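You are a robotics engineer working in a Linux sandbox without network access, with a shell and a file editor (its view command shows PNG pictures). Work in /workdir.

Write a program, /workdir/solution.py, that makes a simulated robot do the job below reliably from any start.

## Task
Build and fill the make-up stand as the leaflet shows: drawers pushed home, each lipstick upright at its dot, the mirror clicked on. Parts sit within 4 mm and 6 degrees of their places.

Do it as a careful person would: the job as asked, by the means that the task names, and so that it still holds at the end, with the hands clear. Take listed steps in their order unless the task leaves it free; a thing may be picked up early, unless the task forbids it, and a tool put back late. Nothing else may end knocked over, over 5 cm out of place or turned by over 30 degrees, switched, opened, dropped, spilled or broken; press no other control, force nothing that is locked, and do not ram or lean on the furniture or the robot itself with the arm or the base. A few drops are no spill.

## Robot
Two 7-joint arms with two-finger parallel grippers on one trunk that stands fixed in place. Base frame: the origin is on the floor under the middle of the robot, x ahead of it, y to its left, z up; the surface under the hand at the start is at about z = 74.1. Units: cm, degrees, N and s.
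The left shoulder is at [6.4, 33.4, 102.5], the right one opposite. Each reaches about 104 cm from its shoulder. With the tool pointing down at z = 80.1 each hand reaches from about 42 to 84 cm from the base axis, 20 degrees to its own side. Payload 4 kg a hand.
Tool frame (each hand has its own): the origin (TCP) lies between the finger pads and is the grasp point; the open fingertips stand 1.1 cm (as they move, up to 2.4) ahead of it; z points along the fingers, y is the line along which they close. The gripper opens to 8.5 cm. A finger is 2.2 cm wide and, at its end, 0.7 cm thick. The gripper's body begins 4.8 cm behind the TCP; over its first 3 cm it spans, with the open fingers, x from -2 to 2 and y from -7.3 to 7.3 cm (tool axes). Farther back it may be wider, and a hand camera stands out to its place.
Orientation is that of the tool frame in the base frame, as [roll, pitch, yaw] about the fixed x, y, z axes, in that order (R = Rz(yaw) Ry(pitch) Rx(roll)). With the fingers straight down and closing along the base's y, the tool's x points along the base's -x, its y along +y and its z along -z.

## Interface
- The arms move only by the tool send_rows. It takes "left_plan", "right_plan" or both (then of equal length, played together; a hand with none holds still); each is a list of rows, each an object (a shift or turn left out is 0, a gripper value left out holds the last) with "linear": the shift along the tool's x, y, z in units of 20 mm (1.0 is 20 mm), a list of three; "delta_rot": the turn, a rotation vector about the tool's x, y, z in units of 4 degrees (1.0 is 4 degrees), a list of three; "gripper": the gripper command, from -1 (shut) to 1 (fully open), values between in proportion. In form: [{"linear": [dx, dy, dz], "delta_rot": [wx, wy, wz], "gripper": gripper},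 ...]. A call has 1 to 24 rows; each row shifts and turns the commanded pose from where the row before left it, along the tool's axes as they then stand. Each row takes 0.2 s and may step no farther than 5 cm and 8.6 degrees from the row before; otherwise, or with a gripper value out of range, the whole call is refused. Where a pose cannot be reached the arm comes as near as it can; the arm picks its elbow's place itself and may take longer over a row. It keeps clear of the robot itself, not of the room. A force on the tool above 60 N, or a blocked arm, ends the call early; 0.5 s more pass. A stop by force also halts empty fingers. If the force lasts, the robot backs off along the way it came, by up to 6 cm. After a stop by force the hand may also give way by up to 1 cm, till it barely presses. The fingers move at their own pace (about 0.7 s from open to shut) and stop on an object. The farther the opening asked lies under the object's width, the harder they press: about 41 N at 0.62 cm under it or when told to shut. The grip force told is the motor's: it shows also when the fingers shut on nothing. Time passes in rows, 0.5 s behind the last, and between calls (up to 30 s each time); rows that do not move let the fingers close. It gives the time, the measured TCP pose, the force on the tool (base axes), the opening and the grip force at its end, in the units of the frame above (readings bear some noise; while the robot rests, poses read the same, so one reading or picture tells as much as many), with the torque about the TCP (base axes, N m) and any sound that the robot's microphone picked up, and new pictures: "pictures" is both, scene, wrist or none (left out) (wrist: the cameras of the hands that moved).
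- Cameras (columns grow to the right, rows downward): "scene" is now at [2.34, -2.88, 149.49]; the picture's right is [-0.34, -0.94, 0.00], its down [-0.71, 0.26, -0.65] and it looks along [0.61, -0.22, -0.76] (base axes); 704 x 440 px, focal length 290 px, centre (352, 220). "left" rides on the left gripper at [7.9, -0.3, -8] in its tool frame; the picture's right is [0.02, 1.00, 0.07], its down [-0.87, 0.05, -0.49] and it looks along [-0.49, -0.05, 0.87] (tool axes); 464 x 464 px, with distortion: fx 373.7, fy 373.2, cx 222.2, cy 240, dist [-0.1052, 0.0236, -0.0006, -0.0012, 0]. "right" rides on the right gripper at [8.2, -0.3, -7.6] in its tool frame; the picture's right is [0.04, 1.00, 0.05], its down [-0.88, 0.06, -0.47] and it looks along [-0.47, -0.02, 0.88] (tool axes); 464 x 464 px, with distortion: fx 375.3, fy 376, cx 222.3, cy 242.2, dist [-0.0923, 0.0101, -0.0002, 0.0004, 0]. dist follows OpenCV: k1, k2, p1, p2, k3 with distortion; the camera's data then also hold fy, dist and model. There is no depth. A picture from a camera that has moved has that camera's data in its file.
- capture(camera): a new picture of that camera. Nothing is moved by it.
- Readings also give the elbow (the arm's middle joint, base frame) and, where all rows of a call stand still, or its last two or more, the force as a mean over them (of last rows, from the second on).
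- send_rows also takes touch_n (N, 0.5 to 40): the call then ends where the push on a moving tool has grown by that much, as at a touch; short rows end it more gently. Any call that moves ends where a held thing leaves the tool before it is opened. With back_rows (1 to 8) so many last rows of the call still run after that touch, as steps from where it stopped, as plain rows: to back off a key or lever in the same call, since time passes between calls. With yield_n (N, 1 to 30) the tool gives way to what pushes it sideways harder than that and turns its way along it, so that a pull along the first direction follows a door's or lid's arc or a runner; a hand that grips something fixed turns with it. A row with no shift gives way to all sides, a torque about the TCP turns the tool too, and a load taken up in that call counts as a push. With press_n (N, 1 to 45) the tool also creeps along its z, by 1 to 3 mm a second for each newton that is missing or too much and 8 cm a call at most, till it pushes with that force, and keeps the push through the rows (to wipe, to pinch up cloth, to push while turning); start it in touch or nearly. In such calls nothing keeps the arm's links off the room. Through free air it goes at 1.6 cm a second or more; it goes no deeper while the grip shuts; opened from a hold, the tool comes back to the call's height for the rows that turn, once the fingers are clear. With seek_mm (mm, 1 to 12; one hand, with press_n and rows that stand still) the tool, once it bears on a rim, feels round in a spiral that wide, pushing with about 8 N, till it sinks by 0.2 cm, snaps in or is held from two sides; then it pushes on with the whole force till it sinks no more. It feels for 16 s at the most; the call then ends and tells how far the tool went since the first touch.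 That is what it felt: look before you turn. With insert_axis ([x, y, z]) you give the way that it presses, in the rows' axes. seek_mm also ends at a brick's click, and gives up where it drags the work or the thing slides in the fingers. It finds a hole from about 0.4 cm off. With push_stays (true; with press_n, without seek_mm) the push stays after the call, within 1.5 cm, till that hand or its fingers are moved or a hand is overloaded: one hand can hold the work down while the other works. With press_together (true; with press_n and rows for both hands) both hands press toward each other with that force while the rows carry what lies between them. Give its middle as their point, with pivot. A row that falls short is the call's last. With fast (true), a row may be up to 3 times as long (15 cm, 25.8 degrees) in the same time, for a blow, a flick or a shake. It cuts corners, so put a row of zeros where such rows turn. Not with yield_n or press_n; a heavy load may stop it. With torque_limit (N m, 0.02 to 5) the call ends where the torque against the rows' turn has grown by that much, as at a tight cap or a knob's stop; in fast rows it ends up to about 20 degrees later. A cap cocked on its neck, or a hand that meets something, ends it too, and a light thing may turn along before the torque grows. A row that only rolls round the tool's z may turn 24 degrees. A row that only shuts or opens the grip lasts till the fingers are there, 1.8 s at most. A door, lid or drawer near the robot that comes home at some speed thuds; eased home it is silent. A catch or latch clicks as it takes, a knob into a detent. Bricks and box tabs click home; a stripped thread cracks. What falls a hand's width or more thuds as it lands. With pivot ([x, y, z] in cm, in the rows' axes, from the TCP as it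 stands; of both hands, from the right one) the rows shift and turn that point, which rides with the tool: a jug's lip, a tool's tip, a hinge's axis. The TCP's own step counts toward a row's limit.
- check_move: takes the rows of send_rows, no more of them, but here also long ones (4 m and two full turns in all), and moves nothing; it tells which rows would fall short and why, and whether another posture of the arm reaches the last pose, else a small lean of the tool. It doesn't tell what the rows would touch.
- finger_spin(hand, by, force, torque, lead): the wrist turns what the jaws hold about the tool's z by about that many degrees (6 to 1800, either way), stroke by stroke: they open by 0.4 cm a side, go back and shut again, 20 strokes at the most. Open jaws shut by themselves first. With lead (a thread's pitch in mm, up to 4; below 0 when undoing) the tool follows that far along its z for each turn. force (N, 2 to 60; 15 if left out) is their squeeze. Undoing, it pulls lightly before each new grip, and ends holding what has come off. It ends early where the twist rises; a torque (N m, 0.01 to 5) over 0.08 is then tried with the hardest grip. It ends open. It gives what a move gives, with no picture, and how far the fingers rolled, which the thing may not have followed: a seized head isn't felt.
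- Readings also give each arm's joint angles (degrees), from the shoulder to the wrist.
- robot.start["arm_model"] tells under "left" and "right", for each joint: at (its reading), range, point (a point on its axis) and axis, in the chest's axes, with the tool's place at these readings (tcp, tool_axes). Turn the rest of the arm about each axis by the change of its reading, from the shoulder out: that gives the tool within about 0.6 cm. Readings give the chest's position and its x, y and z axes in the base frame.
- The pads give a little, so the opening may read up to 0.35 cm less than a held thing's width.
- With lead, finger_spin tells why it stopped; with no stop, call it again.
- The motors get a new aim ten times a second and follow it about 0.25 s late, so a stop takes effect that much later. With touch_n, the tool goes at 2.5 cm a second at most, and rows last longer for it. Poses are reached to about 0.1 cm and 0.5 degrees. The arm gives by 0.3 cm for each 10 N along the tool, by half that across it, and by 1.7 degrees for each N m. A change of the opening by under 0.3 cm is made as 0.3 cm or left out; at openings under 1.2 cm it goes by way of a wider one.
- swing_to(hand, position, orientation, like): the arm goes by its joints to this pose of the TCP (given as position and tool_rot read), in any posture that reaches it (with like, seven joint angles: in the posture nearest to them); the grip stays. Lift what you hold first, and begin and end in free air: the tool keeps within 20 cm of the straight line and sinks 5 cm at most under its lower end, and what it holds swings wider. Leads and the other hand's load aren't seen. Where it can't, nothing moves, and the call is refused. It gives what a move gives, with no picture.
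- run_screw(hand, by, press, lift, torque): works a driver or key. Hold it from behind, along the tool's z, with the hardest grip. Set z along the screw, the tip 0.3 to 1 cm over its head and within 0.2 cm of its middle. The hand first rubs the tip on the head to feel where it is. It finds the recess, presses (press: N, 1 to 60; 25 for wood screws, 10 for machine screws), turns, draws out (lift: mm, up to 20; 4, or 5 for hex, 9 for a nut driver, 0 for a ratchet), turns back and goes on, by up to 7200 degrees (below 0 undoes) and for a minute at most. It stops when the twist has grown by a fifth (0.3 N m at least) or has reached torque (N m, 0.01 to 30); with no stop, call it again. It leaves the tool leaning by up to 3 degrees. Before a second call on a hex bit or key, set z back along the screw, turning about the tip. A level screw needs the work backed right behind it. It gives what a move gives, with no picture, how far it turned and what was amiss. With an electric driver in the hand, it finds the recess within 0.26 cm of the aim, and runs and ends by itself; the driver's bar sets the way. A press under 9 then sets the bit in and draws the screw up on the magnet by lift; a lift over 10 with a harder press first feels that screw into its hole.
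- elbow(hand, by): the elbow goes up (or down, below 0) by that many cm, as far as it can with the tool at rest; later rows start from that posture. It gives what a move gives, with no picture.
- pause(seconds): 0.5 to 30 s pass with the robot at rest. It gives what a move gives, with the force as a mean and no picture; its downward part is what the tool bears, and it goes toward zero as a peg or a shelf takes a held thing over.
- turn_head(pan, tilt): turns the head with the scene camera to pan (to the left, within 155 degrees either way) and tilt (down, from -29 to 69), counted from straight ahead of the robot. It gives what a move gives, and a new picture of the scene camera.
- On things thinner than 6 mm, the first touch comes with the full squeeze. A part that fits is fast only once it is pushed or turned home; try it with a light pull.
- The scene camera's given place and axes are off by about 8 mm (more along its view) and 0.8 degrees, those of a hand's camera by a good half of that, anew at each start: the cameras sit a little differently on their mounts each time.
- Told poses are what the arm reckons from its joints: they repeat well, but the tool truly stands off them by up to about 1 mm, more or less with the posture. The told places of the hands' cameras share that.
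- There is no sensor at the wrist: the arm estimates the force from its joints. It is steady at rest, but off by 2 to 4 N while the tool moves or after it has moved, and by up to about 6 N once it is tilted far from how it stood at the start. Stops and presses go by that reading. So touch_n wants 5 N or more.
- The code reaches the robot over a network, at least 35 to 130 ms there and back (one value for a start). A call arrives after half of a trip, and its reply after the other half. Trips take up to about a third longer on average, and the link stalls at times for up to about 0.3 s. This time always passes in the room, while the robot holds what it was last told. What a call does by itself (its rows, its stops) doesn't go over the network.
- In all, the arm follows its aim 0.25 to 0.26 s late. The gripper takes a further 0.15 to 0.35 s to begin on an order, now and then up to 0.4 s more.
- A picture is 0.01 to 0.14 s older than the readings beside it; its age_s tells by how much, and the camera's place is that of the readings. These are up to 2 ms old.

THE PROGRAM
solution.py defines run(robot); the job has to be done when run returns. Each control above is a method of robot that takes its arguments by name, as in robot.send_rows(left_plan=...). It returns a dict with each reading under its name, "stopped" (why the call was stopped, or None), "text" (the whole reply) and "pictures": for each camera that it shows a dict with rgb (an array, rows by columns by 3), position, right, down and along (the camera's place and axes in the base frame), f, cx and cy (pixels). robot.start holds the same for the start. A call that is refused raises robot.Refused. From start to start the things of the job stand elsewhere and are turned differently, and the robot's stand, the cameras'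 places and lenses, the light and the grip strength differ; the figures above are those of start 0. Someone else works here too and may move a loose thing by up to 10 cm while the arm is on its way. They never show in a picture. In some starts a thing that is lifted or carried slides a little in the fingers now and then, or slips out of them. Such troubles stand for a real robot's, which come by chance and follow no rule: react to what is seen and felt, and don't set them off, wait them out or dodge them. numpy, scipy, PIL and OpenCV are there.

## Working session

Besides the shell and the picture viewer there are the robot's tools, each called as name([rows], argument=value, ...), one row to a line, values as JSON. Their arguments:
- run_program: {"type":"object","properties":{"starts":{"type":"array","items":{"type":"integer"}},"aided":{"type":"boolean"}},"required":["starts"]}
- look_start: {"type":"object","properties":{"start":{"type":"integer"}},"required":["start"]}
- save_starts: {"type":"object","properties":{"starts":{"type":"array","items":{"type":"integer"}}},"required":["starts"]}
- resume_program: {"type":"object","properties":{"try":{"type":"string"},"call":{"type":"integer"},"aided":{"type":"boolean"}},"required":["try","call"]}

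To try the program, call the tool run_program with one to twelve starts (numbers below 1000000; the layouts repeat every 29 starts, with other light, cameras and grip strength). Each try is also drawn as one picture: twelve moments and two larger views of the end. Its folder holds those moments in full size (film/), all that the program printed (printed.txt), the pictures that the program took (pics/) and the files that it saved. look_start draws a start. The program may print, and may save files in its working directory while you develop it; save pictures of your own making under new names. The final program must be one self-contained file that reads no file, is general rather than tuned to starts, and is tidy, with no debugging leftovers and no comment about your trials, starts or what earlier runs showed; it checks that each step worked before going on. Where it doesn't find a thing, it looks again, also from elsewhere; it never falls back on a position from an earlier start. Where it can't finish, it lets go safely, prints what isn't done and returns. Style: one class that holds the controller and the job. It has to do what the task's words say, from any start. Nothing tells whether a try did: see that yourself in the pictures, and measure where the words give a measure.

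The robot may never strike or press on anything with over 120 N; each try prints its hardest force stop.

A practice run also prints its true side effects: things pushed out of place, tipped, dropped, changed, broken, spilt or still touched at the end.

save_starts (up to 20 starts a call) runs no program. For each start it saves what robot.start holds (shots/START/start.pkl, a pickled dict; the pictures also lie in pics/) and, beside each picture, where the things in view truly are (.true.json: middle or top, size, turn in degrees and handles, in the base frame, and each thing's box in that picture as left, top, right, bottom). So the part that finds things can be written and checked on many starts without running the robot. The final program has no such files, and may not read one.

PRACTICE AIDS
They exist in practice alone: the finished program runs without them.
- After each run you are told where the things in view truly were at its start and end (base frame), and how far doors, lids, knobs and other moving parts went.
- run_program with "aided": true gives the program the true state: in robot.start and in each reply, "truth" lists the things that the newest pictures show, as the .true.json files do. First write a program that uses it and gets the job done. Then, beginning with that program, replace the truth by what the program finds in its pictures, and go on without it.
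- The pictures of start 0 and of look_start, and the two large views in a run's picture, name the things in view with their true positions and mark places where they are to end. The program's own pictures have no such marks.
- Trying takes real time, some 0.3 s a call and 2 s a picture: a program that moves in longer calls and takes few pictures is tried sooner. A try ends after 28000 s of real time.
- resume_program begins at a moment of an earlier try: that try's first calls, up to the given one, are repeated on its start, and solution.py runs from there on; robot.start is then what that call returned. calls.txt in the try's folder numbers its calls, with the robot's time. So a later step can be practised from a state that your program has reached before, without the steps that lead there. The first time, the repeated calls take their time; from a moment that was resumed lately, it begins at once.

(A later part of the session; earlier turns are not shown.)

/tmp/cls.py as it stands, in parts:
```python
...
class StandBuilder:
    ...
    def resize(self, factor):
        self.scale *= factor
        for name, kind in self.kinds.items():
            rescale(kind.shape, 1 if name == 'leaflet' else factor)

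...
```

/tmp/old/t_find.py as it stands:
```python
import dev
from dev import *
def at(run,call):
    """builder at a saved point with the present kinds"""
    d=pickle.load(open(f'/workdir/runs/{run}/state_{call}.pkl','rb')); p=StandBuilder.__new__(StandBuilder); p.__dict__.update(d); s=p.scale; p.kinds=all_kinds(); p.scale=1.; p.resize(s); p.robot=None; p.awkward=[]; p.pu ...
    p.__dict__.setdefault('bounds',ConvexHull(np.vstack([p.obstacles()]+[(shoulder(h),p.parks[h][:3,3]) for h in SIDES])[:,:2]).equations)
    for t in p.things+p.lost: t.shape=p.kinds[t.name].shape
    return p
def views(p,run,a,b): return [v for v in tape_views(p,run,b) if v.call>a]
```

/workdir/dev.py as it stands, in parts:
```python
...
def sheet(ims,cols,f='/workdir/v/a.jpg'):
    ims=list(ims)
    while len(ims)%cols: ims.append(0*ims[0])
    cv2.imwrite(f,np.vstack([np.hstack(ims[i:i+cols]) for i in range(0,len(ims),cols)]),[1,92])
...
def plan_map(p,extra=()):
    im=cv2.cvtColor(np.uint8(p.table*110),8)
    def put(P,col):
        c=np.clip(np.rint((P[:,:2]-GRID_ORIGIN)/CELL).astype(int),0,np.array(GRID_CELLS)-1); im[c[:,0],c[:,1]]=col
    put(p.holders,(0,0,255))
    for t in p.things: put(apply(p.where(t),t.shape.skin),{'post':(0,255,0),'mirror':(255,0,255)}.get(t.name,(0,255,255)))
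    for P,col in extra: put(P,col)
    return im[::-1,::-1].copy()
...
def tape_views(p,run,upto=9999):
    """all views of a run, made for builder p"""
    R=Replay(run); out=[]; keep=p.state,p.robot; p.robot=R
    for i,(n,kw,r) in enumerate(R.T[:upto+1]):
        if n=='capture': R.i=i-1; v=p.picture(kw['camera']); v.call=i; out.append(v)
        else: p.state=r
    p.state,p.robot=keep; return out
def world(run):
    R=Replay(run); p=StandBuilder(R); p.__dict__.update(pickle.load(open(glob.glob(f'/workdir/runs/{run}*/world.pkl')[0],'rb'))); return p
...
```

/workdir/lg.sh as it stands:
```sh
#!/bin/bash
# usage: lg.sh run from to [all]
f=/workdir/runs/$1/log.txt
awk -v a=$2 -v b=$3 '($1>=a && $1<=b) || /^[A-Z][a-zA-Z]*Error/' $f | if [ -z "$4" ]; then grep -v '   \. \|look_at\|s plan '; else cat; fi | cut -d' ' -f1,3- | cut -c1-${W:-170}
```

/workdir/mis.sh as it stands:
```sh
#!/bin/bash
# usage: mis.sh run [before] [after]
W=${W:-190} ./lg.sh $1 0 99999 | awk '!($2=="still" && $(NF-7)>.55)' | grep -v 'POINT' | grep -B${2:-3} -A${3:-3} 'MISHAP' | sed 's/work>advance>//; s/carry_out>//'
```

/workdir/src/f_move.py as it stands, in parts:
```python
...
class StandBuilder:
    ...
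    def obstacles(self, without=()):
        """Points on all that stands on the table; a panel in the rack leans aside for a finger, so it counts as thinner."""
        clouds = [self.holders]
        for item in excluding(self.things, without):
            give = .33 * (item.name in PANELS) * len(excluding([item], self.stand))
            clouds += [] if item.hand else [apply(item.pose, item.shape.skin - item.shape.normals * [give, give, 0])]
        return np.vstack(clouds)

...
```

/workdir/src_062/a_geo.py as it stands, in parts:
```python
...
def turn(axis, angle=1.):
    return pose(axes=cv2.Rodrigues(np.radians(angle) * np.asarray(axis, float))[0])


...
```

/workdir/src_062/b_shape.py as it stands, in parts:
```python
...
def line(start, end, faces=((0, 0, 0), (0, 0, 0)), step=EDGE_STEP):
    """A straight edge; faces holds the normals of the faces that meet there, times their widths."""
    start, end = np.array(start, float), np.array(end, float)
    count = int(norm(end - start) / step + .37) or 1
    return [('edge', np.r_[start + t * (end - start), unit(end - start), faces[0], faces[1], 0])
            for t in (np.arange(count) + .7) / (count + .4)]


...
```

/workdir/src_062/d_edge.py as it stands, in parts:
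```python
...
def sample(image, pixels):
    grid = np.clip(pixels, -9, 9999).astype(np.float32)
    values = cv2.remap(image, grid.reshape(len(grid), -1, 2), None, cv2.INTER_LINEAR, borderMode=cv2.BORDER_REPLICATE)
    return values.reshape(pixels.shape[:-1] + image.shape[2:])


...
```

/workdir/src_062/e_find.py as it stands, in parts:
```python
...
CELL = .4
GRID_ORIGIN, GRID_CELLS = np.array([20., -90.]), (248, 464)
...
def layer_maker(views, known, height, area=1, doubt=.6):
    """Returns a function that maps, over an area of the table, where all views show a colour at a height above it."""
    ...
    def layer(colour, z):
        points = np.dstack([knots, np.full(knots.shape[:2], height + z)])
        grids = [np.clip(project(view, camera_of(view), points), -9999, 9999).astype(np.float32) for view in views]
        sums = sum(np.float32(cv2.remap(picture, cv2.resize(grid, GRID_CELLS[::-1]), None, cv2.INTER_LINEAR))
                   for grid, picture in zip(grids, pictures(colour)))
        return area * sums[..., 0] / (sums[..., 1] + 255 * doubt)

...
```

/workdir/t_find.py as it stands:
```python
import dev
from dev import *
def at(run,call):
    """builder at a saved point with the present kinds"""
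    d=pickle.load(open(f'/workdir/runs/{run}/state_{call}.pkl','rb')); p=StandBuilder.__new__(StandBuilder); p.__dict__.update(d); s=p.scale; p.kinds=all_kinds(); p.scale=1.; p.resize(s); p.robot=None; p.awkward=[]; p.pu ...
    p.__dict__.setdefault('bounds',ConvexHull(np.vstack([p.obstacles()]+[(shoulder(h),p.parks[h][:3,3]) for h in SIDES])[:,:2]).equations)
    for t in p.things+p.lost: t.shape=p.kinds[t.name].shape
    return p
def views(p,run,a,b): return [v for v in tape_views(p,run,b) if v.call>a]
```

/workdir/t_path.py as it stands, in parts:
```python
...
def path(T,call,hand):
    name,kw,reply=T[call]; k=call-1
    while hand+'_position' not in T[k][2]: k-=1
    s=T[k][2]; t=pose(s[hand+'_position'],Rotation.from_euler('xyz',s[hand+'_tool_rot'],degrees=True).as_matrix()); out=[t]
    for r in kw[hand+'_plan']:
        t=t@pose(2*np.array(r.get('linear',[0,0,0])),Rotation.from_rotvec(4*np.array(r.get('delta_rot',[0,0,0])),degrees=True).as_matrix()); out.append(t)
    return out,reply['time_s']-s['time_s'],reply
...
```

run_program(starts=[144,148,149,151,152,156,157,158])

```text
start 144: the program ran to its end; ended at 1253 s after 763 calls; force stops 0; side effects: none; picture: runs/062_start144/film.png
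truly, at the start (base frame, cm): make-up stand base middle [49.0, 12.6, 75.5], turned -154.0 degrees; upright panel middle [57.7, 55.8, 78.7], turned 117.0 degrees; upright panel middle [58.5, 53.6, 78.7], turned 120.0 degrees; upright panel middle [61.2, 49.1, 78.7], turned 117.0 degrees; white back panel middle [55.9, 59.2, 78.3], turned -153.0 degrees; pink drawer middle [43.8, 26.3, 77.4], turned 111.0 degrees; pink drawer middle [68.6, 29.9, 77.4], turned -102.0 degrees; top deck middle [84.1, -2.9, 76.5], turned -113.0 degrees; ruby lipstick middle [66.7, -13.5, 78.2], turned 18.0 degrees; rose lipstick middle [54.7, -30.4, 78.2], turned 101.0 degrees; coral lipstick middle [59.8, -15.3, 78.2], turned -146.0 degrees; plum lipstick middle [63.2, -18.3, 78.2], turned -5.0 degrees; cocoa lipstick middle [58.0, -43.2, 78.2], turned -93.0 degrees; onyx lipstick middle [62.6, -3.9, 78.2], turned -34.0 degrees; black powder brush middle [49.1, -1.3, 81.5], turned -49.0 degrees; teal shadow brush middle [49.3, -5.6, 80.8], turned 149.0 degrees
truly, at the end (base frame, cm): make-up stand base middle [48.9, 12.0, 75.5], turned -152.0 degrees; upright panel middle [58.9, 17.1, 78.9], turned 28.0 degrees; upright panel middle [49.0, 11.9, 78.9], turned 28.0 degrees; upright panel middle [39.1, 6.6, 78.9], turned 28.0 degrees; pink drawer middle [53.6, 15.3, 78.7], turned -153.0 degrees; pink drawer middle [43.8, 10.0, 78.7], turned -152.0 degrees; top deck middle [49.2, 11.5, 83.4], turned -152.0 degrees; ruby lipstick middle [56.6, 15.8, 86.3], turned 0.0 degrees; rose lipstick middle [53.6, 14.3, 86.3], turned 159.0 degrees; coral lipstick middle [50.6, 12.7, 86.3], turned -103.0 degrees; plum lipstick middle [47.6, 11.1, 86.3], turned 23.0 degrees; cocoa lipstick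 middle [44.5, 9.4, 86.3], turned -34.0 degrees; onyx lipstick middle [41.5, 7.8, 86.3], turned -36.0 degrees; black powder brush middle [59.7, 11.9, 88.8], turned -36.0 degrees; teal shadow brush middle [46.6, 5.0, 88.1], turned 162.0 degrees; teal shadow brush middle [56.0, 10.0, 88.1], turned 46.0 degrees
The stand is built and filled.
calls 763 real 1219

start 148: the program ran to its end; ended at 1301 s after 796 calls; force stops 0; side effects: none; picture: runs/062_start148/film.png
truly, at the start (base frame, cm): make-up stand base middle [72.0, -0.1, 74.8], turned -87.0 degrees; upright panel middle [75.0, 46.1, 78.0], turned 78.0 degrees; upright panel middle [74.2, 42.3, 78.0], turned 78.0 degrees; upright panel middle [73.3, 38.6, 78.0], turned 78.0 degrees; white back panel middle [75.8, 49.8, 77.6], turned 168.0 degrees; pink drawer middle [53.3, 7.8, 76.7], turned -66.0 degrees; pink drawer middle [71.8, 25.8, 76.7], turned -13.0 degrees; top deck middle [74.5, -37.0, 75.9], turned 76.0 degrees; ruby lipstick middle [56.8, -6.8, 77.5], turned -132.0 degrees; rose lipstick middle [63.1, -18.2, 77.5], turned -139.0 degrees; coral lipstick middle [63.8, -32.9, 77.5], turned 57.0 degrees; plum lipstick middle [62.1, -44.4, 77.5], turned 23.0 degrees; cocoa lipstick middle [56.8, -16.6, 77.5], turned -79.0 degrees; onyx lipstick middle [60.2, -30.4, 77.5], turned -50.0 degrees; black powder brush middle [51.6, -12.1, 80.9], turned -61.0 degrees; teal shadow brush middle [49.0, -31.1, 80.1], turned -165.0 degrees
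truly, at the end (base frame, cm): make-up stand base middle [57.4, 5.8, 74.8], turned -100.0 degrees; upright panel middle [55.4, -5.3, 78.2], turned -100.0 degrees; upright panel middle [57.4, 5.8, 78.2], turned 80.0 degrees; upright panel middle [59.5, 17.0, 78.2], turned 79.0 degrees; pink drawer middle [55.7, 0.4, 78.1], turned -100.0 degrees; pink drawer middle [57.7, 11.5, 78.1], turned -100.0 degrees; top deck middle [57.8, 5.8, 82.7], turned -100.0 degrees; ruby lipstick middle [59.0, 14.3, 85.7], turned 141.0 degrees; rose lipstick middle [58.4, 10.9, 85.7], turned -118.0 degrees; coral lipstick middle [57.8, 7.5, 85.7], turned 78.0 degrees; plum lipstick middle [57.2, 4.1, 85.7], turned 73.0 degrees; cocoa lipstick middle [56.5, 0.8, 85.7], turned -149.0 degrees; onyx lipstick middle [55.9, -2.7, 85.7], turned -30.0 degrees; black powder brush middle [64.0, 14.3, 88.3], turned -146.0 degrees; teal shadow brush middle [61.3, -0.3, 87.5], turned -131.0 degrees; teal shadow brush middle [63.2, 10.2, 87.5], turned -87.0 degrees
Mishap: the fingers did not close on the drawer.
The stand is built and filled.
calls 796 real 1228

start 149: the program ran to its end; ended at 1421 s after 911 calls; force stops 0; side effects: none; picture: runs/062_start149/film.png
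truly, at the start (base frame, cm): make-up stand base middle [73.0, -6.4, 73.9], turned 172.0 degrees; upright panel middle [63.2, 40.1, 77.2], turned 101.0 degrees; upright panel middle [63.9, 36.2, 77.2], turned 101.0 degrees; upright panel middle [64.7, 32.4, 77.2], turned 101.0 degrees; white back panel middle [62.4, 43.9, 76.9], turned -169.0 degrees; pink drawer middle [48.3, 10.4, 75.9], turned -168.0 degrees; pink drawer middle [62.1, 17.3, 75.9], turned 167.0 degrees; top deck middle [75.7, -40.4, 75.1], turned -55.0 degrees; ruby lipstick middle [62.0, -17.3, 76.8], turned -80.0 degrees; rose lipstick middle [58.5, -27.6, 76.8], turned -75.0 degrees; coral lipstick middle [44.0, -37.4, 76.8], turned -60.0 degrees; plum lipstick middle [77.4, -19.0, 76.8], turned -104.0 degrees; cocoa lipstick middle [59.1, -41.4, 76.8], turned -115.0 degrees; onyx lipstick middle [51.4, -32.1, 76.8], turned -53.0 degrees; black powder brush middle [48.8, -8.0, 80.2], turned 79.0 degrees; teal shadow brush middle [47.7, -12.2, 79.4], turned -125.0 degrees
truly, at the end (base frame, cm): make-up stand base middle [55.3, 5.6, 73.9], turned 143.0 degrees; upright panel middle [46.1, 12.4, 77.5], turned -37.0 degrees; upright panel middle [55.3, 5.5, 77.5], turned -37.0 degrees; upright panel middle [64.5, -1.4, 77.5], turned 143.0 degrees; white back panel middle [51.4, 0.4, 77.0], turned 143.0 degrees; pink drawer middle [51.2, 9.5, 77.3], turned 143.0 degrees; pink drawer middle [60.4, 2.6, 77.3], turned 143.0 degrees; top deck middle [55.1, 5.2, 82.1], turned 143.0 degrees; ruby lipstick middle [62.3, 0.2, 85.1], turned -52.0 degrees; rose lipstick middle [59.5, 2.2, 85.1], turned -47.0 degrees; coral lipstick middle [56.7, 4.4, 85.1], turned 42.0 degrees; plum lipstick middle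 [53.8, 6.5, 85.1], turned -70.0 degrees; cocoa lipstick middle [51.0, 8.6, 85.1], turned -4.0 degrees; onyx lipstick middle [48.2, 10.7, 85.1], turned -2.0 degrees; black powder brush middle [44.5, 7.3, 87.7], turned 57.0 degrees; teal shadow brush middle [56.7, -1.9, 86.9], turned -132.0 degrees
The stand is built and filled.
calls 911 real 1421

start 151: the program ran to its end; ended at 1283 s after 788 calls; force stops 0; side effects: none; picture: runs/062_start151/film.png
truly, at the start (base frame, cm): make-up stand base middle [70.1, 14.7, 74.7], turned 104.0 degrees; upright panel middle [58.1, 59.6, 78.1], turned 97.0 degrees; upright panel middle [58.6, 55.6, 78.1], turned 97.0 degrees; upright panel middle [59.1, 51.7, 78.1], turned -82.0 degrees; white back panel middle [57.6, 63.5, 77.7], turned 7.0 degrees; pink drawer middle [48.6, 30.5, 76.7], turned -77.0 degrees; pink drawer middle [66.5, 38.1, 76.7], turned -56.0 degrees; top deck middle [88.4, -17.0, 75.8], turned 153.0 degrees; ruby lipstick middle [65.0, -27.3, 77.6], turned 71.0 degrees; rose lipstick middle [63.6, -17.6, 77.6], turned 42.0 degrees; coral lipstick middle [75.0, -1.9, 77.6], turned -17.0 degrees; plum lipstick middle [69.2, -4.6, 77.6], turned -105.0 degrees; cocoa lipstick middle [60.3, -0.4, 77.6], turned 167.0 degrees; onyx lipstick middle [65.0, -9.6, 77.6], turned -68.0 degrees; black powder brush middle [54.1, -3.5, 81.1], turned -117.0 degrees; teal shadow brush middle [55.3, -7.8, 80.3], turned -36.0 degrees
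truly, at the end (base frame, cm): make-up stand base middle [55.1, 8.8, 74.7], turned 164.0 degrees; upright panel middle [43.8, 12.0, 78.3], turned 164.0 degrees; upright panel middle [55.1, 8.7, 78.3], turned -16.0 degrees; upright panel middle [66.4, 5.5, 78.3], turned -16.0 degrees; white back panel middle [53.3, 2.5, 77.8], turned 164.0 degrees; pink drawer middle [49.6, 11.2, 78.1], turned 164.0 degrees; pink drawer middle [61.0, 7.8, 78.1], turned 164.0 degrees; top deck middle [55.0, 8.4, 83.0], turned 164.0 degrees; ruby lipstick middle [63.6, 6.3, 86.0], turned 85.0 degrees; rose lipstick middle [60.2, 7.2, 86.0], turned 25.0 degrees; coral lipstick middle [56.7, 8.2, 86.0], turned -23.0 degrees; plum lipstick middle [53.3, 9.2, 86.0], turned -105.0 degrees; cocoa lipstick middle [49.9, 10.2, 86.0], turned 166.0 degrees; onyx lipstick middle [46.5, 11.1, 86.0], turned -39.0 degrees; black powder brush middle [63.2, 1.1, 88.7], turned -117.0 degrees; teal shadow brush middle [48.3, 5.4, 87.9], turned -51.0 degrees
Mishap: stopped in row 7 (left hand): the held thing left the tool.
The stand is built and filled.
calls 788 real 1201

start 152: the program ran to its end; ended at 3902 s after 1763 calls; force stops 0; side effects: none; picture: runs/062_start152/film.png
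truly, at the start (base frame, cm): make-up stand base middle [70.4, 16.1, 74.9], turned 101.0 degrees; upright panel middle [50.9, 52.9, 78.2], turned 118.0 degrees; upright panel middle [52.7, 49.5, 78.2], turned 118.0 degrees; upright panel middle [54.6, 46.1, 78.2], turned 118.0 degrees; white back panel middle [47.1, 57.9, 77.4], turned -157.0 degrees; pink drawer middle [50.5, 22.3, 76.9], turned 18.0 degrees; pink drawer middle [63.6, 35.5, 76.9], turned -74.0 degrees; top deck middle [77.4, -12.9, 76.1], turned 121.0 degrees; ruby lipstick middle [54.8, -13.7, 77.8], turned -156.0 degrees; rose lipstick middle [58.6, 0.7, 77.8], turned -40.0 degrees; coral lipstick middle [59.4, -4.6, 77.8], turned -16.0 degrees; plum lipstick middle [63.4, -16.4, 77.8], turned 56.0 degrees; cocoa lipstick middle [58.7, -22.4, 77.8], turned -151.0 degrees; onyx lipstick middle [56.0, -7.0, 77.8], turned 70.0 degrees; black powder brush middle [47.1, -3.3, 81.1], turned 165.0 degrees; teal shadow brush middle [52.3, -21.9, 80.4], turned -164.0 degrees
truly, at the end (base frame, cm): make-up stand base middle [55.3, 10.3, 74.9], turned 115.0 degrees; upright panel middle [50.4, 20.6, 78.4], turned 115.0 degrees; white back panel middle [49.5, 7.7, 78.0], turned -65.0 degrees; top deck middle [54.9, 10.1, 83.0], turned 115.0 degrees; ruby lipstick middle [58.8, 2.4, 86.0], turned -70.0 degrees; rose lipstick middle [57.4, 5.6, 86.0], turned -29.0 degrees; coral lipstick middle [56.0, 8.7, 86.0], turned -37.0 degrees; plum lipstick middle [54.4, 11.9, 86.0], turned 82.0 degrees; cocoa lipstick middle [53.0, 15.0, 86.0], turned -67.0 degrees; onyx lipstick middle [51.5, 18.1, 86.0], turned 80.0 degrees; black powder brush middle [54.8, -0.6, 88.6], turned -48.0 degrees; teal shadow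 brush middle [53.0, 3.3, 87.8], turned -170.0 degrees; teal shadow brush middle [48.5, 13.1, 87.8], turned -120.0 degrees; black powder brush middle [46.7, 16.9, 88.6], turned 99.0 degrees; gold mirror stem middle [50.7, 8.1, 86.1], turned 25.0 degrees; round mirror middle [50.7, 8.2, 93.5], turned 114.0 degrees
Mishap: a part is not in its place.
Mishap: the drawer is nowhere to be seen.
Mishap: the drawer is nowhere to be seen.
Mishap: the drawer is nowhere to be seen.
Mishap: the drawer is nowhere to be seen.
Mishap: the drawer is nowhere to be seen.
Mishap: the drawer is nowhere to be seen.
Mishap: the drawer is nowhere to be seen.
Mishap: the drawer is nowhere to be seen.
Not done: drawer.
calls 1763 real 6042

start 156: the program ran to its end; ended at 1452 s after 874 calls; force stops 0; side effects: none; picture: runs/062_start156/film.png
truly, at the start (base frame, cm): make-up stand base middle [69.9, 13.7, 75.5], turned 115.0 degrees; upright panel middle [56.8, 53.6, 78.7], turned 66.0 degrees; upright panel middle [54.0, 50.7, 78.7], turned 64.0 degrees; upright panel middle [53.6, 48.2, 78.7], turned 66.0 degrees; white back panel middle [58.3, 58.6, 78.3], turned 156.0 degrees; pink drawer middle [47.9, 20.8, 77.4], turned 176.0 degrees; pink drawer middle [69.3, 36.5, 77.4], turned -58.0 degrees; top deck middle [83.1, -26.5, 76.6], turned 61.0 degrees; ruby lipstick middle [62.3, -35.2, 78.2], turned -91.0 degrees; rose lipstick middle [58.9, -22.4, 78.2], turned -180.0 degrees; coral lipstick middle [58.7, -13.1, 78.2], turned 8.0 degrees; plum lipstick middle [63.5, -24.4, 78.2], turned -144.0 degrees; cocoa lipstick middle [68.4, -6.6, 78.2], turned -48.0 degrees; onyx lipstick middle [55.0, 3.0, 78.2], turned 162.0 degrees; black powder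 brush middle [53.5, -15.5, 81.6], turned 61.0 degrees; teal shadow brush middle [53.3, -19.8, 80.8], turned -149.0 degrees
truly, at the end (base frame, cm): make-up stand base middle [52.0, 10.9, 75.5], turned 147.0 degrees; upright panel middle [42.5, 16.9, 78.9], turned 147.0 degrees; upright panel middle [51.9, 10.8, 78.9], turned -33.0 degrees; upright panel middle [61.4, 4.7, 78.9], turned -33.0 degrees; white back panel middle [48.7, 5.7, 78.4], turned -33.0 degrees; pink drawer middle [47.6, 14.7, 78.8], turned 147.0 degrees; pink drawer middle [57.0, 8.6, 78.8], turned 147.0 degrees; top deck middle [51.7, 10.5, 83.4], turned 147.0 degrees; ruby lipstick middle [59.0, 6.1, 86.3], turned -64.0 degrees; rose lipstick middle [56.1, 7.9, 86.3], turned 162.0 degrees; coral lipstick middle [53.3, 9.8, 86.3], turned -24.0 degrees; plum lipstick middle [50.4, 11.7, 86.3], turned -97.0 degrees; cocoa lipstick middle [47.5, 13.5, 86.3], turned -35.0 degrees; onyx lipstick middle [44.7, 15.3, 86.3], turned 170.0 degrees; black powder brush middle [41.3, 11.8, 88.9], turned 100.0 degrees; teal shadow brush middle [53.7, 3.8, 88.1], turned -166.0 degrees
Mishap: stopped in row 4 (left hand): the held thing left the tool.
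The stand is built and filled.
calls 874 real 1416

start 157: the program ran to its end; ended at 1503 s after 911 calls; force stops 0; side effects: none; picture: runs/062_start157/film.png
truly, at the start (base frame, cm): make-up stand base middle [74.8, -17.2, 74.8], turned -41.0 degrees; upright panel middle [72.8, 25.4, 78.1], turned 90.0 degrees; upright panel middle [72.8, 21.5, 78.1], turned 90.0 degrees; upright panel middle [72.8, 17.6, 78.1], turned 90.0 degrees; white back panel middle [72.9, 29.4, 77.7], turned 180.0 degrees; pink drawer middle [62.4, 5.2, 76.8], turned 68.0 degrees; pink drawer middle [82.2, 0.1, 76.8], turned -102.0 degrees; top deck middle [85.7, -44.5, 75.9], turned -179.0 degrees; ruby lipstick middle [62.0, -39.6, 77.6], turned 7.0 degrees; rose lipstick middle [54.3, -25.8, 77.6], turned -60.0 degrees; coral lipstick middle [59.2, -45.9, 77.6], turned 130.0 degrees; plum lipstick middle [79.0, -65.1, 77.6], turned 111.0 degrees; cocoa lipstick middle [66.1, -53.9, 77.6], turned -11.0 degrees; onyx lipstick middle [73.9, -59.9, 77.6], turned -135.0 degrees; black powder brush middle [55.1, -36.7, 81.1], turned -37.0 degrees; teal shadow brush middle [54.3, -41.1, 80.3], turned 163.0 degrees
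truly, at the end (base frame, cm): make-up stand base middle [56.9, -17.2, 74.8], turned 62.0 degrees; upright panel middle [51.3, -27.4, 78.2], turned 62.0 degrees; upright panel middle [56.6, -17.1, 78.3], turned -118.0 degrees; upright panel middle [62.0, -6.9, 78.5], turned -118.0 degrees; white back panel middle [51.0, -14.2, 77.7], turned -118.0 degrees; top deck middle [56.2, -16.9, 83.0], turned 62.0 degrees; ruby lipstick middle [52.3, -24.9, 85.9], turned 24.0 degrees; rose lipstick middle [53.9, -21.8, 85.9], turned -28.0 degrees; coral lipstick middle [55.6, -18.7, 86.0], turned 176.0 degrees; plum lipstick middle [57.2, -15.5, 86.0], turned -174.0 degrees; cocoa lipstick middle [58.8, -12.5, 86.0], turned 36.0 degrees; onyx lipstick middle [60.5, -9.3, 86.1], turned -58.0 degrees; black powder brush middle [56.2, -6.0, 88.6], turned 160.0 degrees; teal shadow brush middle [54.4, -9.9, 87.8], turned 164.0 degrees; teal shadow brush middle [49.3, -19.6, 87.7], turned -113.0 degrees; black powder brush middle [47.0, -23.5, 88.4], turned -103.0 degrees
Mishap: the mirror does not sit right.
The stand is built and filled.
calls 911 real 1449

start 158: the program ran to its end; ended at 3715 s after 1878 calls; force stops 0; side effects: mu base on the floor; mu wall on the floor; mu wall on the floor; mu wall on the floor; mu back on the floor; mu drawer on the floor; picture: runs/062_start158/film.png
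truly, at the start (base frame, cm): make-up stand base middle [70.0, -14.4, 74.9], turned -31.0 degrees; upright panel middle [78.5, 27.6, 78.2], turned 86.0 degrees; upright panel middle [78.2, 23.6, 78.2], turned 86.0 degrees; upright panel middle [77.9, 19.7, 78.2], turned 86.0 degrees; white back panel middle [78.7, 31.6, 77.8], turned -4.0 degrees; pink drawer middle [70.5, 7.3, 76.9], turned 179.0 degrees; pink drawer middle [87.3, 7.9, 76.9], turned 171.0 degrees; top deck middle [70.4, -54.2, 76.0], turned 2.0 degrees; ruby lipstick middle [64.2, -28.9, 77.8], turned 3.0 degrees; rose lipstick middle [43.9, -44.8, 77.8], turned 18.0 degrees; coral lipstick middle [67.9, -32.3, 77.8], turned 80.0 degrees; plum lipstick middle [62.7, -22.8, 77.8], turned -175.0 degrees; cocoa lipstick middle [57.2, -40.0, 77.8], turned 135.0 degrees; onyx lipstick middle [72.7, -28.7, 77.8], turned -123.0 degrees; black powder brush middle [53.1, -28.0, 81.2], turned 151.0 degrees; teal shadow brush middle [52.7, -32.4, 80.4], turned -104.0 degrees
truly, at the end (base frame, cm): make-up stand base middle [32.0, 21.2, 0.9], turned -39.0 degrees; upright panel middle [58.2, -49.1, 0.6], turned 22.0 degrees; upright panel middle [48.0, 0.7, 0.6], turned 45.0 degrees; white back panel middle [43.1, -17.5, 0.5], turned -95.0 degrees; pink drawer middle [50.8, 6.0, 3.5], turned 25.0 degrees; top deck middle [30.2, -4.4, 4.3], turned 1.0 degrees; ruby lipstick middle [36.5, -30.1, 1.1], turned 159.0 degrees; rose lipstick middle [17.7, -5.6, 5.5], turned -122.0 degrees; coral lipstick middle [33.3, -17.9, 1.1], turned -154.0 degrees; black powder brush middle [10.0, -27.1, 1.2], turned 101.0 degrees; teal shadow brush middle [45.7, 67.1, 0.8], turned -93.0 degrees; round mirror middle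 [16.6, 19.2, 3.5], turned 23.0 degrees; brush block middle [52.1, -39.5, 75.7], turned -97.0 degrees; mirror rest middle [62.0, 27.1, 75.2], turned -84.0 degrees
Mishap: the deck is not where it was.
Mishap: the upright may have left its slot.
Mishap: the stand is not where it was.
Mishap: the deck is nowhere to be seen.
Mishap: the deck is nowhere to be seen.
Mishap: the deck is nowhere to be seen.
Mishap: the deck is nowhere to be seen.
Mishap: the deck is nowhere to be seen.
Mishap: the deck is nowhere to be seen.
Mishap: the deck is nowhere to be seen.
Mishap: the deck is nowhere to be seen.
Not done: mirror.
calls 1878 real 4760
```

```bash
cd /workdir; ./mis.sh 062_start158 12 3 | cut -c1-220 | head -60; grep -n "stand [0-9]\|DRAG" runs/062_start158/log.txt | cut -c1-200
```

```text
185 measure upright 0.76 [0.02 -0.14 -0.03 -0.11 -0.25 0.02] base 0.82 [0.01 -0.02 0 -0.07 -0.01 0.06] [-0.06 -0.01 -0.04 0.03 -0.07 0.03]
189 measure upright 0.73 [-0.02 0.05 0.03 0.15 0.39 -0.06] base 0.81 [0.01 0.02 0.01 0 -0.03 -0.04] [-0.02 0 -0.05 0.03 -0.08 -0.01]
189 PLACED upright [0.05 -0.06 -0.02 -0.03 -0.71 -0.02]
189 CHOSEN back panel left [-5 0 5.5] -10 1.91 3.00 left [-5 0 5.5] -10 2.87 3.00 meet None cost 4.77
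193 measure back panel 0.88 [0 0 0 0.11 0.06 0.02]
208 measure back panel 0.93 [0.04 0 0.03 -0.01 0 -0.03] base 0.74 [0.01 0 -0.03 0 0.09 0] [0.04 0.02 -0.04 -0.02 -0.11 -0.01]
213 short back panel -0.08
215 measure back panel 0.96 [0.05 0 0.03 0 0.01 -0.04] base 0.76 [-0.03 0.04 -0.01 -0.07 0.06 -0.11] [0.01 0.01 -0.02 -0.01 -0.09 0.02]
221 measure back panel 0.89 [0.07 -0.07 0.04 -0.26 -0.06 0.11] base 0.80 [-0.02 -0.01 0.01 -0.02 -0.03 -0.02] [0 -0.05 -0.03 -0.03 -0.1 -0.07]
221 PLACED back panel [-0.03 0.02 -0.09 0.39 0 0.1]
221 CHOSEN deck right [0 -0.3 2.3] -10 5.94 4.80 right [0 -0.3 2.3] -10 4.55 4.80 meet None cost 10.49
244 measure deck 0.33 [-0.02 -0.01 -0.02 0.01 -0.08 -0.04] [-0.05 0.03 -0.03 -0.02 -0.07 0.01] [-0.01 -0.02 -0.01 0.03 -0.05 0.04] [-0.01 0.02 -0.13 0.03 0.02 0.01]
244 MISHAP the deck is not where it was approach
281 measure base 0.76 [0 -0.03 0.01 -0.32 -0.13 0.01] [-0.05 -0.06 -0.05 -0.02 0.03 0.01] [-0.05 -0.06 -0.05 -0.02 0.04 0] [-0.04 -0.01 0.05 0.06 0.04 0.03]
281 still deck 0.19 1671.82 [0.6 0.17 0.02 0.08 -0.78 -0.1]
288 measure deck 0.13 [-0.84 0.23 -0.06 1.62 1.32 -1.03] [0.03 0.01 0.02 -0.04 0.06 0.02]
294 likeliest deck 0.60 6 [69.36 -59.87 74.19]
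294 REFOUND deck [69.36 -59.87 74.2 0.1 0 1.7]
294 CHOSEN deck right [0 -0.3 2.3] -10 5.09 4.80 right [0 -0.3 2.3] -10 6.14 4.80 meet None cost 11.23
298 measure deck 0.82 [0 0 0 -0.01 0.01 0]
304 measure deck 0.66 [0 0 0 0.01 -0.02 0]
314 measure deck 0.76 [-0.02 -0.03 -0.08 -0.22 0.33 0.08] base 0.66 [0.13 -0.06 -0.04 0.02 0 -0.01] [-0.07 -0.04 -0.02 0 -0.07 -0.04]
314 MISHAP the upright may have left its slot insert>sight>measure_in_hand><lambda>>measure_at_stand
344 measure base 0.78 [0 -0.01 0.06 -0.19 -0.08 0.02] [-0.04 -0.03 -0.04 0 0.01 0.03] [-0.04 -0.02 -0.04 -0.01 0.01 0.03] [-0.05 0 0.07 0.01 0.08 -0.03]
349 measure drawer 0.85 [0.02 0.1 -0.01 0.12 -0.31 -0.09] [0 0 0 0 0 0]
356 measure shadow brush 0.80 [0.03 -0.04 -0.01 -0.21 0.27 0] [-0.01 0 0.01 -0.01 -0.02 0]
--
866 CHOSEN post right [0 0 5.4] 0 0.58 3.60 right [0 0 5.4] 0 1.52 3.60 meet None cost 2.10
870 measure post 0.88 [0.01 -0.01 0 -0.03 -0.02 0.48]
883 measure post 0.83 [0.01 0 0.01 0.01 0.03 -0.02] deck 0.79 [0.02 0.05 0.04 -0.04 -0.02 0.11] [-0.07 -0.04 0.02 -0.01 -0.05 -0.09]
886 short post 0.10
892 measure post 0.80 [-0.12 -0.03 -0.12 0.09 0.88 0.93] deck 0.75 [-0.01 -0.03 -0.02 -0.03 -0.01 0.01] [-0.09 -0.04 -0.01 0.01 -0.06 -0.09]
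892 PLACED post [-0.07 -0.04 0.02 -0.06 0.91 0.89]
892 CHOSEN mirror left [0 0 6.7] 0 0.13 3.60 left [0 0 6.7] 0 0.62 3.60 meet None cost 0.76
897 measure mirror 0.74 [0 -0.02 0 -0.15 0.01 -0.1]
914 measure mirror 0.76 [0.02 0 0.05 0.03 -0.01 0] post 0.73 [0.01 0.05 0.01 -0.27 -0.28 -0.42] deck 0.80 [-0.02 0.03 0.08 0.11 -0.1 -0.12] [0.02 -0.01 -0.04 -0.08 0.02 0]
919 short mirror 0.06
922 press [-0.04 0.09 -0.14 0.17 -0.5 179.85] [-4.3, 3.0, 12.7] snap
927 measure mirror 0.12 [0.05 0.18 0.08 -3.36 0.82 -0.33] deck 0.10 [0.28 0.52 0.01 0 0 0.71] [0 0 0 0.01 0 -0.01]
927 MISHAP the stand is not where it was look_over>measure_at_stand
969 still deck 0.11 1651.45 [-0.16 0.42 -0.02 -0.55 -0.1 2.88]
974 measure deck 0.11 [0.1 0.32 -0.03 -0.49 0.33 3.15] [0.03 0.02 0.01 -0.03 0.04 0.02]
974 likeliest deck 0.10 59 [38.36 2.53 81.31]
979 likeliest deck 0.11 59 [39.95 1.1 81.37]
987 likeliest deck 0.11 59 [43.12 -4.8 81.2]
1008 likeliest deck 0.15 59 [39.67 -75.77 81.45]
1012 likeliest deck 0.14 59 [35.95 -40.7 81.49]
1034 likeliest deck 0.15 59 [33.74 -50.69 81.33]
1042 MISHAP the deck is nowhere to be seen take_stock>inspect_stand>find
1083 still deck 0.12 1684.77 [-0.15 0.41 -0.08 -0.2 -0.66 0.48]
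1088 measure deck 0.14 [0.61 0.25 -0.05 -0.05 1.11 -1.39] [-0.04 0 0.01 -0.01 -0.08 -0.01]
1088 likeliest deck 0.10 59 [41.25 6.15 81.29]
1090 likeliest deck 0.10 59 [38.37 -9.87 81.49]
1096 likeliest deck 0.11 59 [37.61 -14.34 81.55]
1120 likeliest deck 0.19 59 [34.65 -48.38 81.35]
1123 ELBOW left [35 37 -36 74 -2 38 -16] [55 32 0 75 -37 43 8]
1129 likeliest deck 0.17 59 [34.89 -40.09 81.4]
1153 likeliest deck 0.15 59 [34.62 -40.72 81.26]
1160 MISHAP the deck is nowhere to be seen take_stock>inspect_stand>find
1200 still deck 0.11 1652.88 [0.28 0.81 0.04 -0.06 0.75 -0.59]
104:81 250s stand 1000 stay 172.97 best 116.47 49.87 [70.01 -14.43 74.18 0 0 -30.9] [52.01 -2.43 74.18 0 0 104.1]
130:107 290s DRAG right 10 29 29
```

View /workdir/runs/062_start158/film.png

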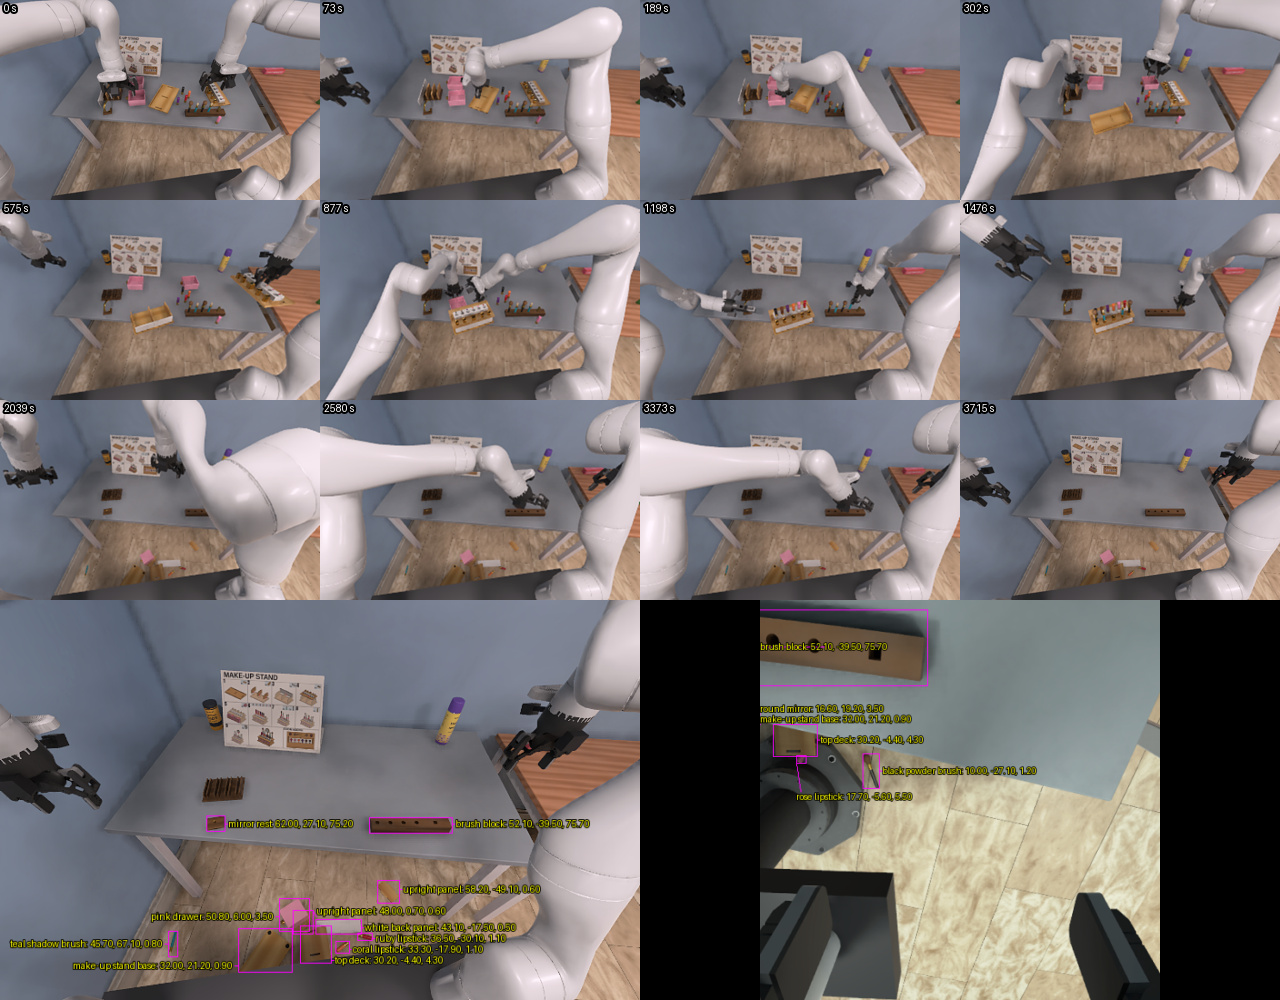

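```bash
cd /workdir && cat > t_edge.py <<'EOF'
from t_find import *
import os
for run in sys.argv[1:]:
    if os.path.exists(f'w/edge_{run}.pkl') or not os.path.exists(f'runs/{run}/world.pkl'): continue
    p=world(run); V=tape_views(p,run,50)
    for v in V: v.rgb=None; v.smooth=np.uint8(v.smooth+.5); v.tones=None
    p.robot=None; p.troubles=None; pickle.dump((p.__dict__,V),open(f'w/edge_{run}.pkl','wb'))
EOF
rm -f w/post_0*.pkl; (python t_edge.py $(ls runs | grep "^06[012]") & python t_edge.py $(ls runs | grep "^05[0378]"); wait)
cat > t_edge2.py <<'EOF'
from t_find import *
def load(run):
    d,V=pickle.load(open(f'w/edge_{run}.pkl','rb')); p=StandBuilder.__new__(StandBuilder); p.__dict__.update(d)
    for v in V: v.smooth=v.smooth.astype(np.float32)
    return p,V
if __name__=='__main__':
  ims=[]
  for run in sys.argv[1:]:
    p,V=load(run); layer=layer_maker(V,p.things,p.height); im=plan_map(p); m=(p.margins>0)[::-1,::-1]; im[m&(im.sum(2)<=330)&(im[...,0]==im[...,2])]=(0,120,0)
    ims+=[im]+[cv2.cvtColor(np.uint8(np.clip(255*k*layer(c,0),0,255))[::-1,::-1],8) for c,k in (('table',1),('edge',1.5))]
  sheet(ims,3)
EOF
python t_edge2.py 062_start158 062_start157 061_start145 060_start154
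```

```text
(no output)
```

View /workdir/v/a.jpg

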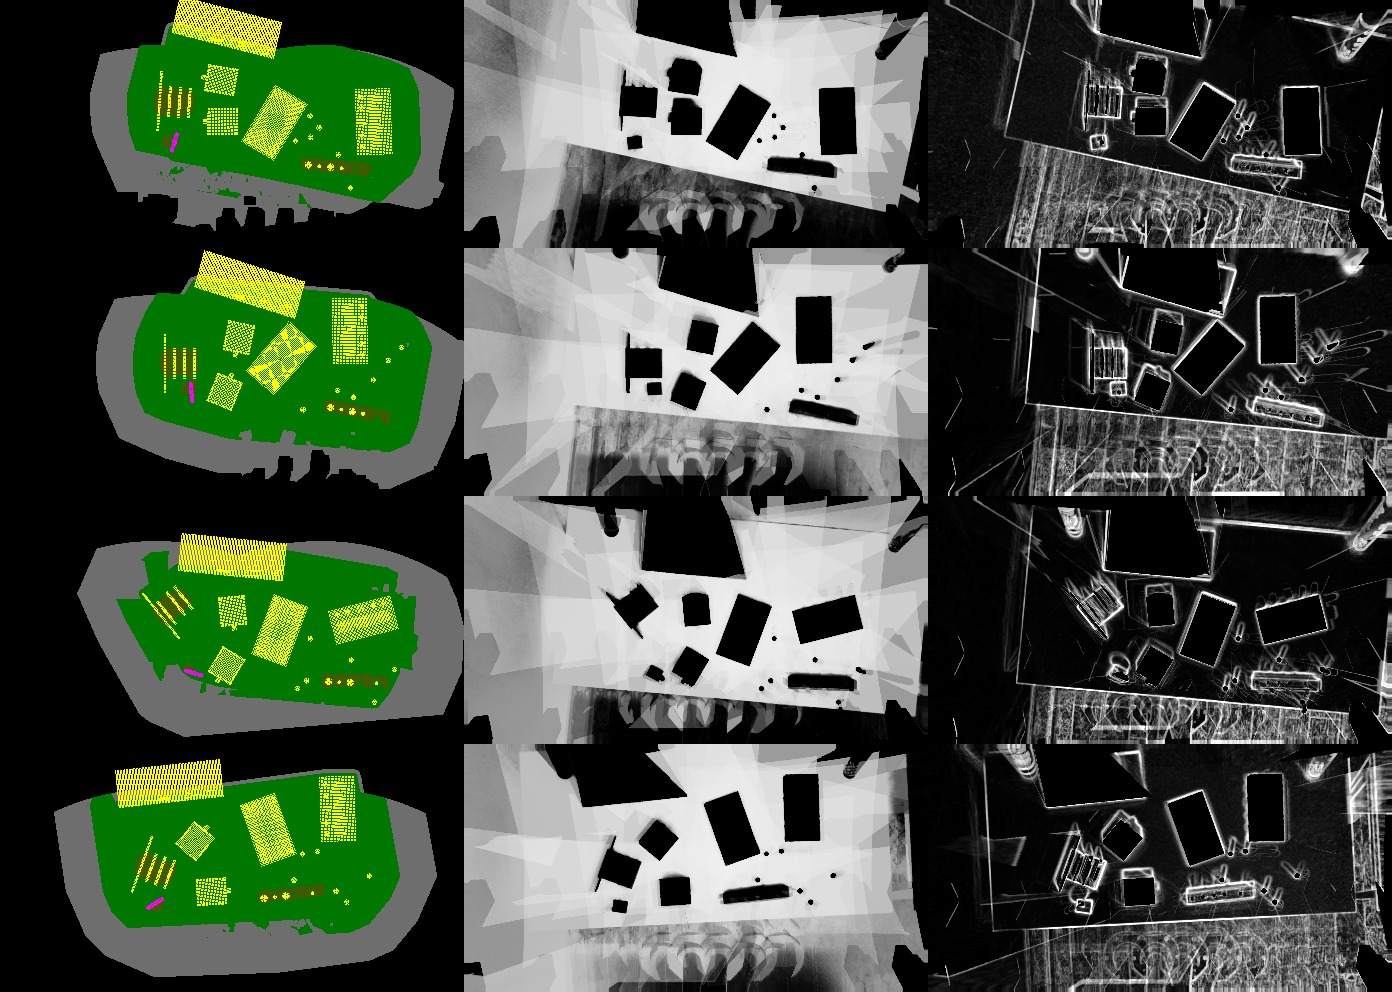

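```bash
cd /workdir && cat > t_edge3.py <<'EOF'
from t_edge2 import *
def rim_beyond(edges, points, bearing):
    out, along = turn(Z, bearing)[:2, :2].T
    reach = (points @ out).max() + np.arange(-1.5, 30, .2)
    grid = reach[:, None, None] * out + np.linspace((points @ along).min(), (points @ along).max(), 120)[:, None] * along
    profile = np.percentile(sample(edges, (grid - GRID_ORIGIN)[..., ::-1] / CELL), 50, axis=1)
    rise = profile[7:] - np.maximum.accumulate(profile)[:-7]
    return rise.max(), bearing, reach[7 + rise.argmax()], reach[7 + rise.argmax()]-reach[0]-1.5
ims=[]
for f in sorted(glob.glob('w/edge_*.pkl')):
    run=f[7:-4]; p,V=load(run); E=np.float32(layer_maker(V,p.things,p.height)('edge',0)); P=p.obstacles(); P=P[P[:,2]<p.height+2,:2]
    front=max(rim_beyond(E,P,b) for b in np.arange(150,210,.2))
    sides=[front]+[max(rim_beyond(E,P,front[1]+k+d) for d in (-.4,0,.4)) for k in (90,180,270)]
    print(run,round(front[1],1),*[f'{s[0]:.2f}@{s[3]:.1f}' for s in sides])
    im=cv2.cvtColor(np.uint8(np.clip(380*E,0,255)),8)
    for s in sides:
        out,along=turn(Z,s[1])[:2,:2].T; a,b=[tuple(np.int32(((s[2]*out+k*along-GRID_ORIGIN)/CELL)[::-1]).tolist()) for k in (-150,150)]
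        cv2.line(im,a,b,(0,255,0) if s[0]>.06 else (0,0,255),2)
    ims.append(cv2.resize(im[::-1,::-1],None,fx=.5,fy=.5,interpolation=cv2.INTER_AREA))
sheet(ims,7)
EOF
python t_edge3.py | paste - -
```

```text
050_start100 167.6 0.51@2.5 0.50@20.7 0.31@20.7 0.28@27.5	050_start101 173.6 0.53@2.9 0.36@28.1 0.61@7.3 0.37@24.5
050_start102 167.8 0.58@1.7 0.01@0.1 0.28@21.1 0.47@23.1	050_start103 180.4 0.49@1.9 0.44@18.7 0.50@14.5 0.38@24.3
050_start104 171.2 0.53@2.1 0.01@0.5 0.28@25.3 0.37@21.3	050_start105 188.0 0.48@2.9 0.41@27.3 -0.00@-0.1 0.28@26.7
050_start106 168.2 0.64@2.1 0.00@-0.1 0.35@4.7 0.32@21.7	050_start107 189.4 0.52@3.9 0.52@15.7 0.32@16.9 0.47@24.7
053_start115 194.2 0.53@-0.1 0.45@19.7 0.00@-0.1 0.41@22.9	053_start116 174.8 0.59@1.9 0.05@2.3 0.32@21.9 0.36@18.3
053_start117 183.4 0.58@3.9 0.52@24.3 0.43@21.1 0.25@28.3	053_start118 188.8 0.50@2.1 0.54@29.1 0.01@0.3 0.16@19.1
053_start119 180.6 0.56@2.9 0.54@21.1 0.00@5.1 0.54@21.3	053_start120 176.2 0.60@2.3 0.46@18.9 0.46@18.7 0.26@20.9
053_start121 194.4 0.55@3.5 0.57@26.3 0.02@0.5 0.05@21.1	053_start122 191.2 0.55@6.1 0.69@20.5 0.13@15.5 0.42@22.1
057_start123 190.6 0.56@5.9 0.49@26.7 0.49@21.3 0.45@26.9	057_start124 179.6 0.49@2.3 0.50@18.7 0.24@21.5 0.25@19.9
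057_start125 183.0 0.61@4.7 0.55@22.1 0.01@0.9 0.51@24.1	057_start126 168.4 0.59@0.9 0.00@0.7 0.41@16.7 0.35@0.1
057_start127 189.4 0.56@3.7 0.60@18.9 0.14@21.3 0.26@18.1	057_start128 174.2 0.52@2.5 0.00@-0.1 0.01@0.7 0.29@23.7
057_start129 167.6 0.57@2.5 0.60@20.9 0.00@5.1 0.46@27.5	057_start130 173.6 0.56@2.9 0.42@28.1 0.57@7.3 0.40@24.9
058_start130 173.4 0.56@2.9 0.42@28.1 0.55@7.3 0.43@24.9	058_start137 180.4 0.49@21.7 0.06@20.5 0.01@-0.1 0.01@29.9
058_start140 186.4 0.44@3.1 0.52@26.3 0.35@23.9 0.49@18.9	058_start143 187.6 0.57@2.7 0.47@29.5 -0.00@28.7 0.20@25.3
058_start146 183.2 0.56@3.7 0.38@24.5 0.00@20.3 0.28@28.5	058_start150 194.4 0.53@3.3 0.63@26.3 0.02@0.1 0.34@20.9
058_start153 179.6 0.54@2.3 0.61@18.9 0.45@22.3 0.26@19.7	058_start155 168.4 0.64@0.9 -0.00@2.7 0.45@16.7 0.33@0.1
060_start130 173.4 0.57@2.9 0.42@28.1 0.60@7.3 0.39@24.9	060_start131 168.0 0.61@1.7 0.01@-0.1 0.43@20.7 0.45@23.1
060_start132 180.2 0.50@2.1 0.49@18.9 0.01@13.1 0.38@24.3	060_start133 171.2 0.60@2.1 0.35@24.9 -0.02@-0.1 0.43@21.3
060_start141 192.0 0.62@3.3 0.57@25.7 0.01@0.5 0.50@24.1	060_start142 191.8 0.48@4.7 0.57@22.3 0.04@7.7 0.42@21.1
060_start154 183.0 0.61@4.7 0.45@22.3 0.04@0.9 0.43@24.1	060_start179 194.4 0.54@3.5 0.63@25.9 0.02@0.1 0.42@20.9
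061_start134 188.0 0.49@2.9 0.42@27.3 -0.00@-0.1 0.07@26.9	061_start135 168.4 0.61@1.9 0.01@-0.1 0.48@4.9 0.58@21.7
061_start136 189.6 0.50@3.9 0.54@15.7 0.03@0.1 0.04@1.3	061_start138 172.8 0.57@3.5 0.35@23.7 0.34@20.5 0.24@26.3
061_start139 179.4 0.54@3.7 0.41@18.3 0.00@3.7 0.12@-0.1	061_start144 194.6 0.57@0.1 0.58@19.3 0.24@14.9 0.55@23.1
061_start145 174.8 0.61@1.9 0.40@23.5 0.35@22.1 0.28@18.3	061_start147 189.0 0.41@2.1 0.48@28.9 0.14@16.3 0.26@19.1
062_start144 194.6 0.58@0.1 0.58@19.3 0.24@14.9 0.56@23.1	062_start148 180.8 0.54@2.7 0.48@21.1 0.25@21.3 0.39@21.3
062_start149 176.2 0.60@2.3 0.51@18.9 0.51@18.7 0.42@21.1	062_start151 191.2 0.60@6.1 0.30@20.5 0.31@15.3 0.57@24.7
062_start152 190.6 0.51@5.7 0.52@26.5 0.32@21.3 0.19@27.1	062_start156 189.4 0.54@3.7 0.62@18.9 0.08@20.9 0.23@18.3
062_start157 174.4 0.54@2.5 0.00@5.5 0.02@0.7 0.50@23.7	062_start158 167.6 0.55@0.1 0.48@20.7 -0.00@3.5 0.36@27.3
```

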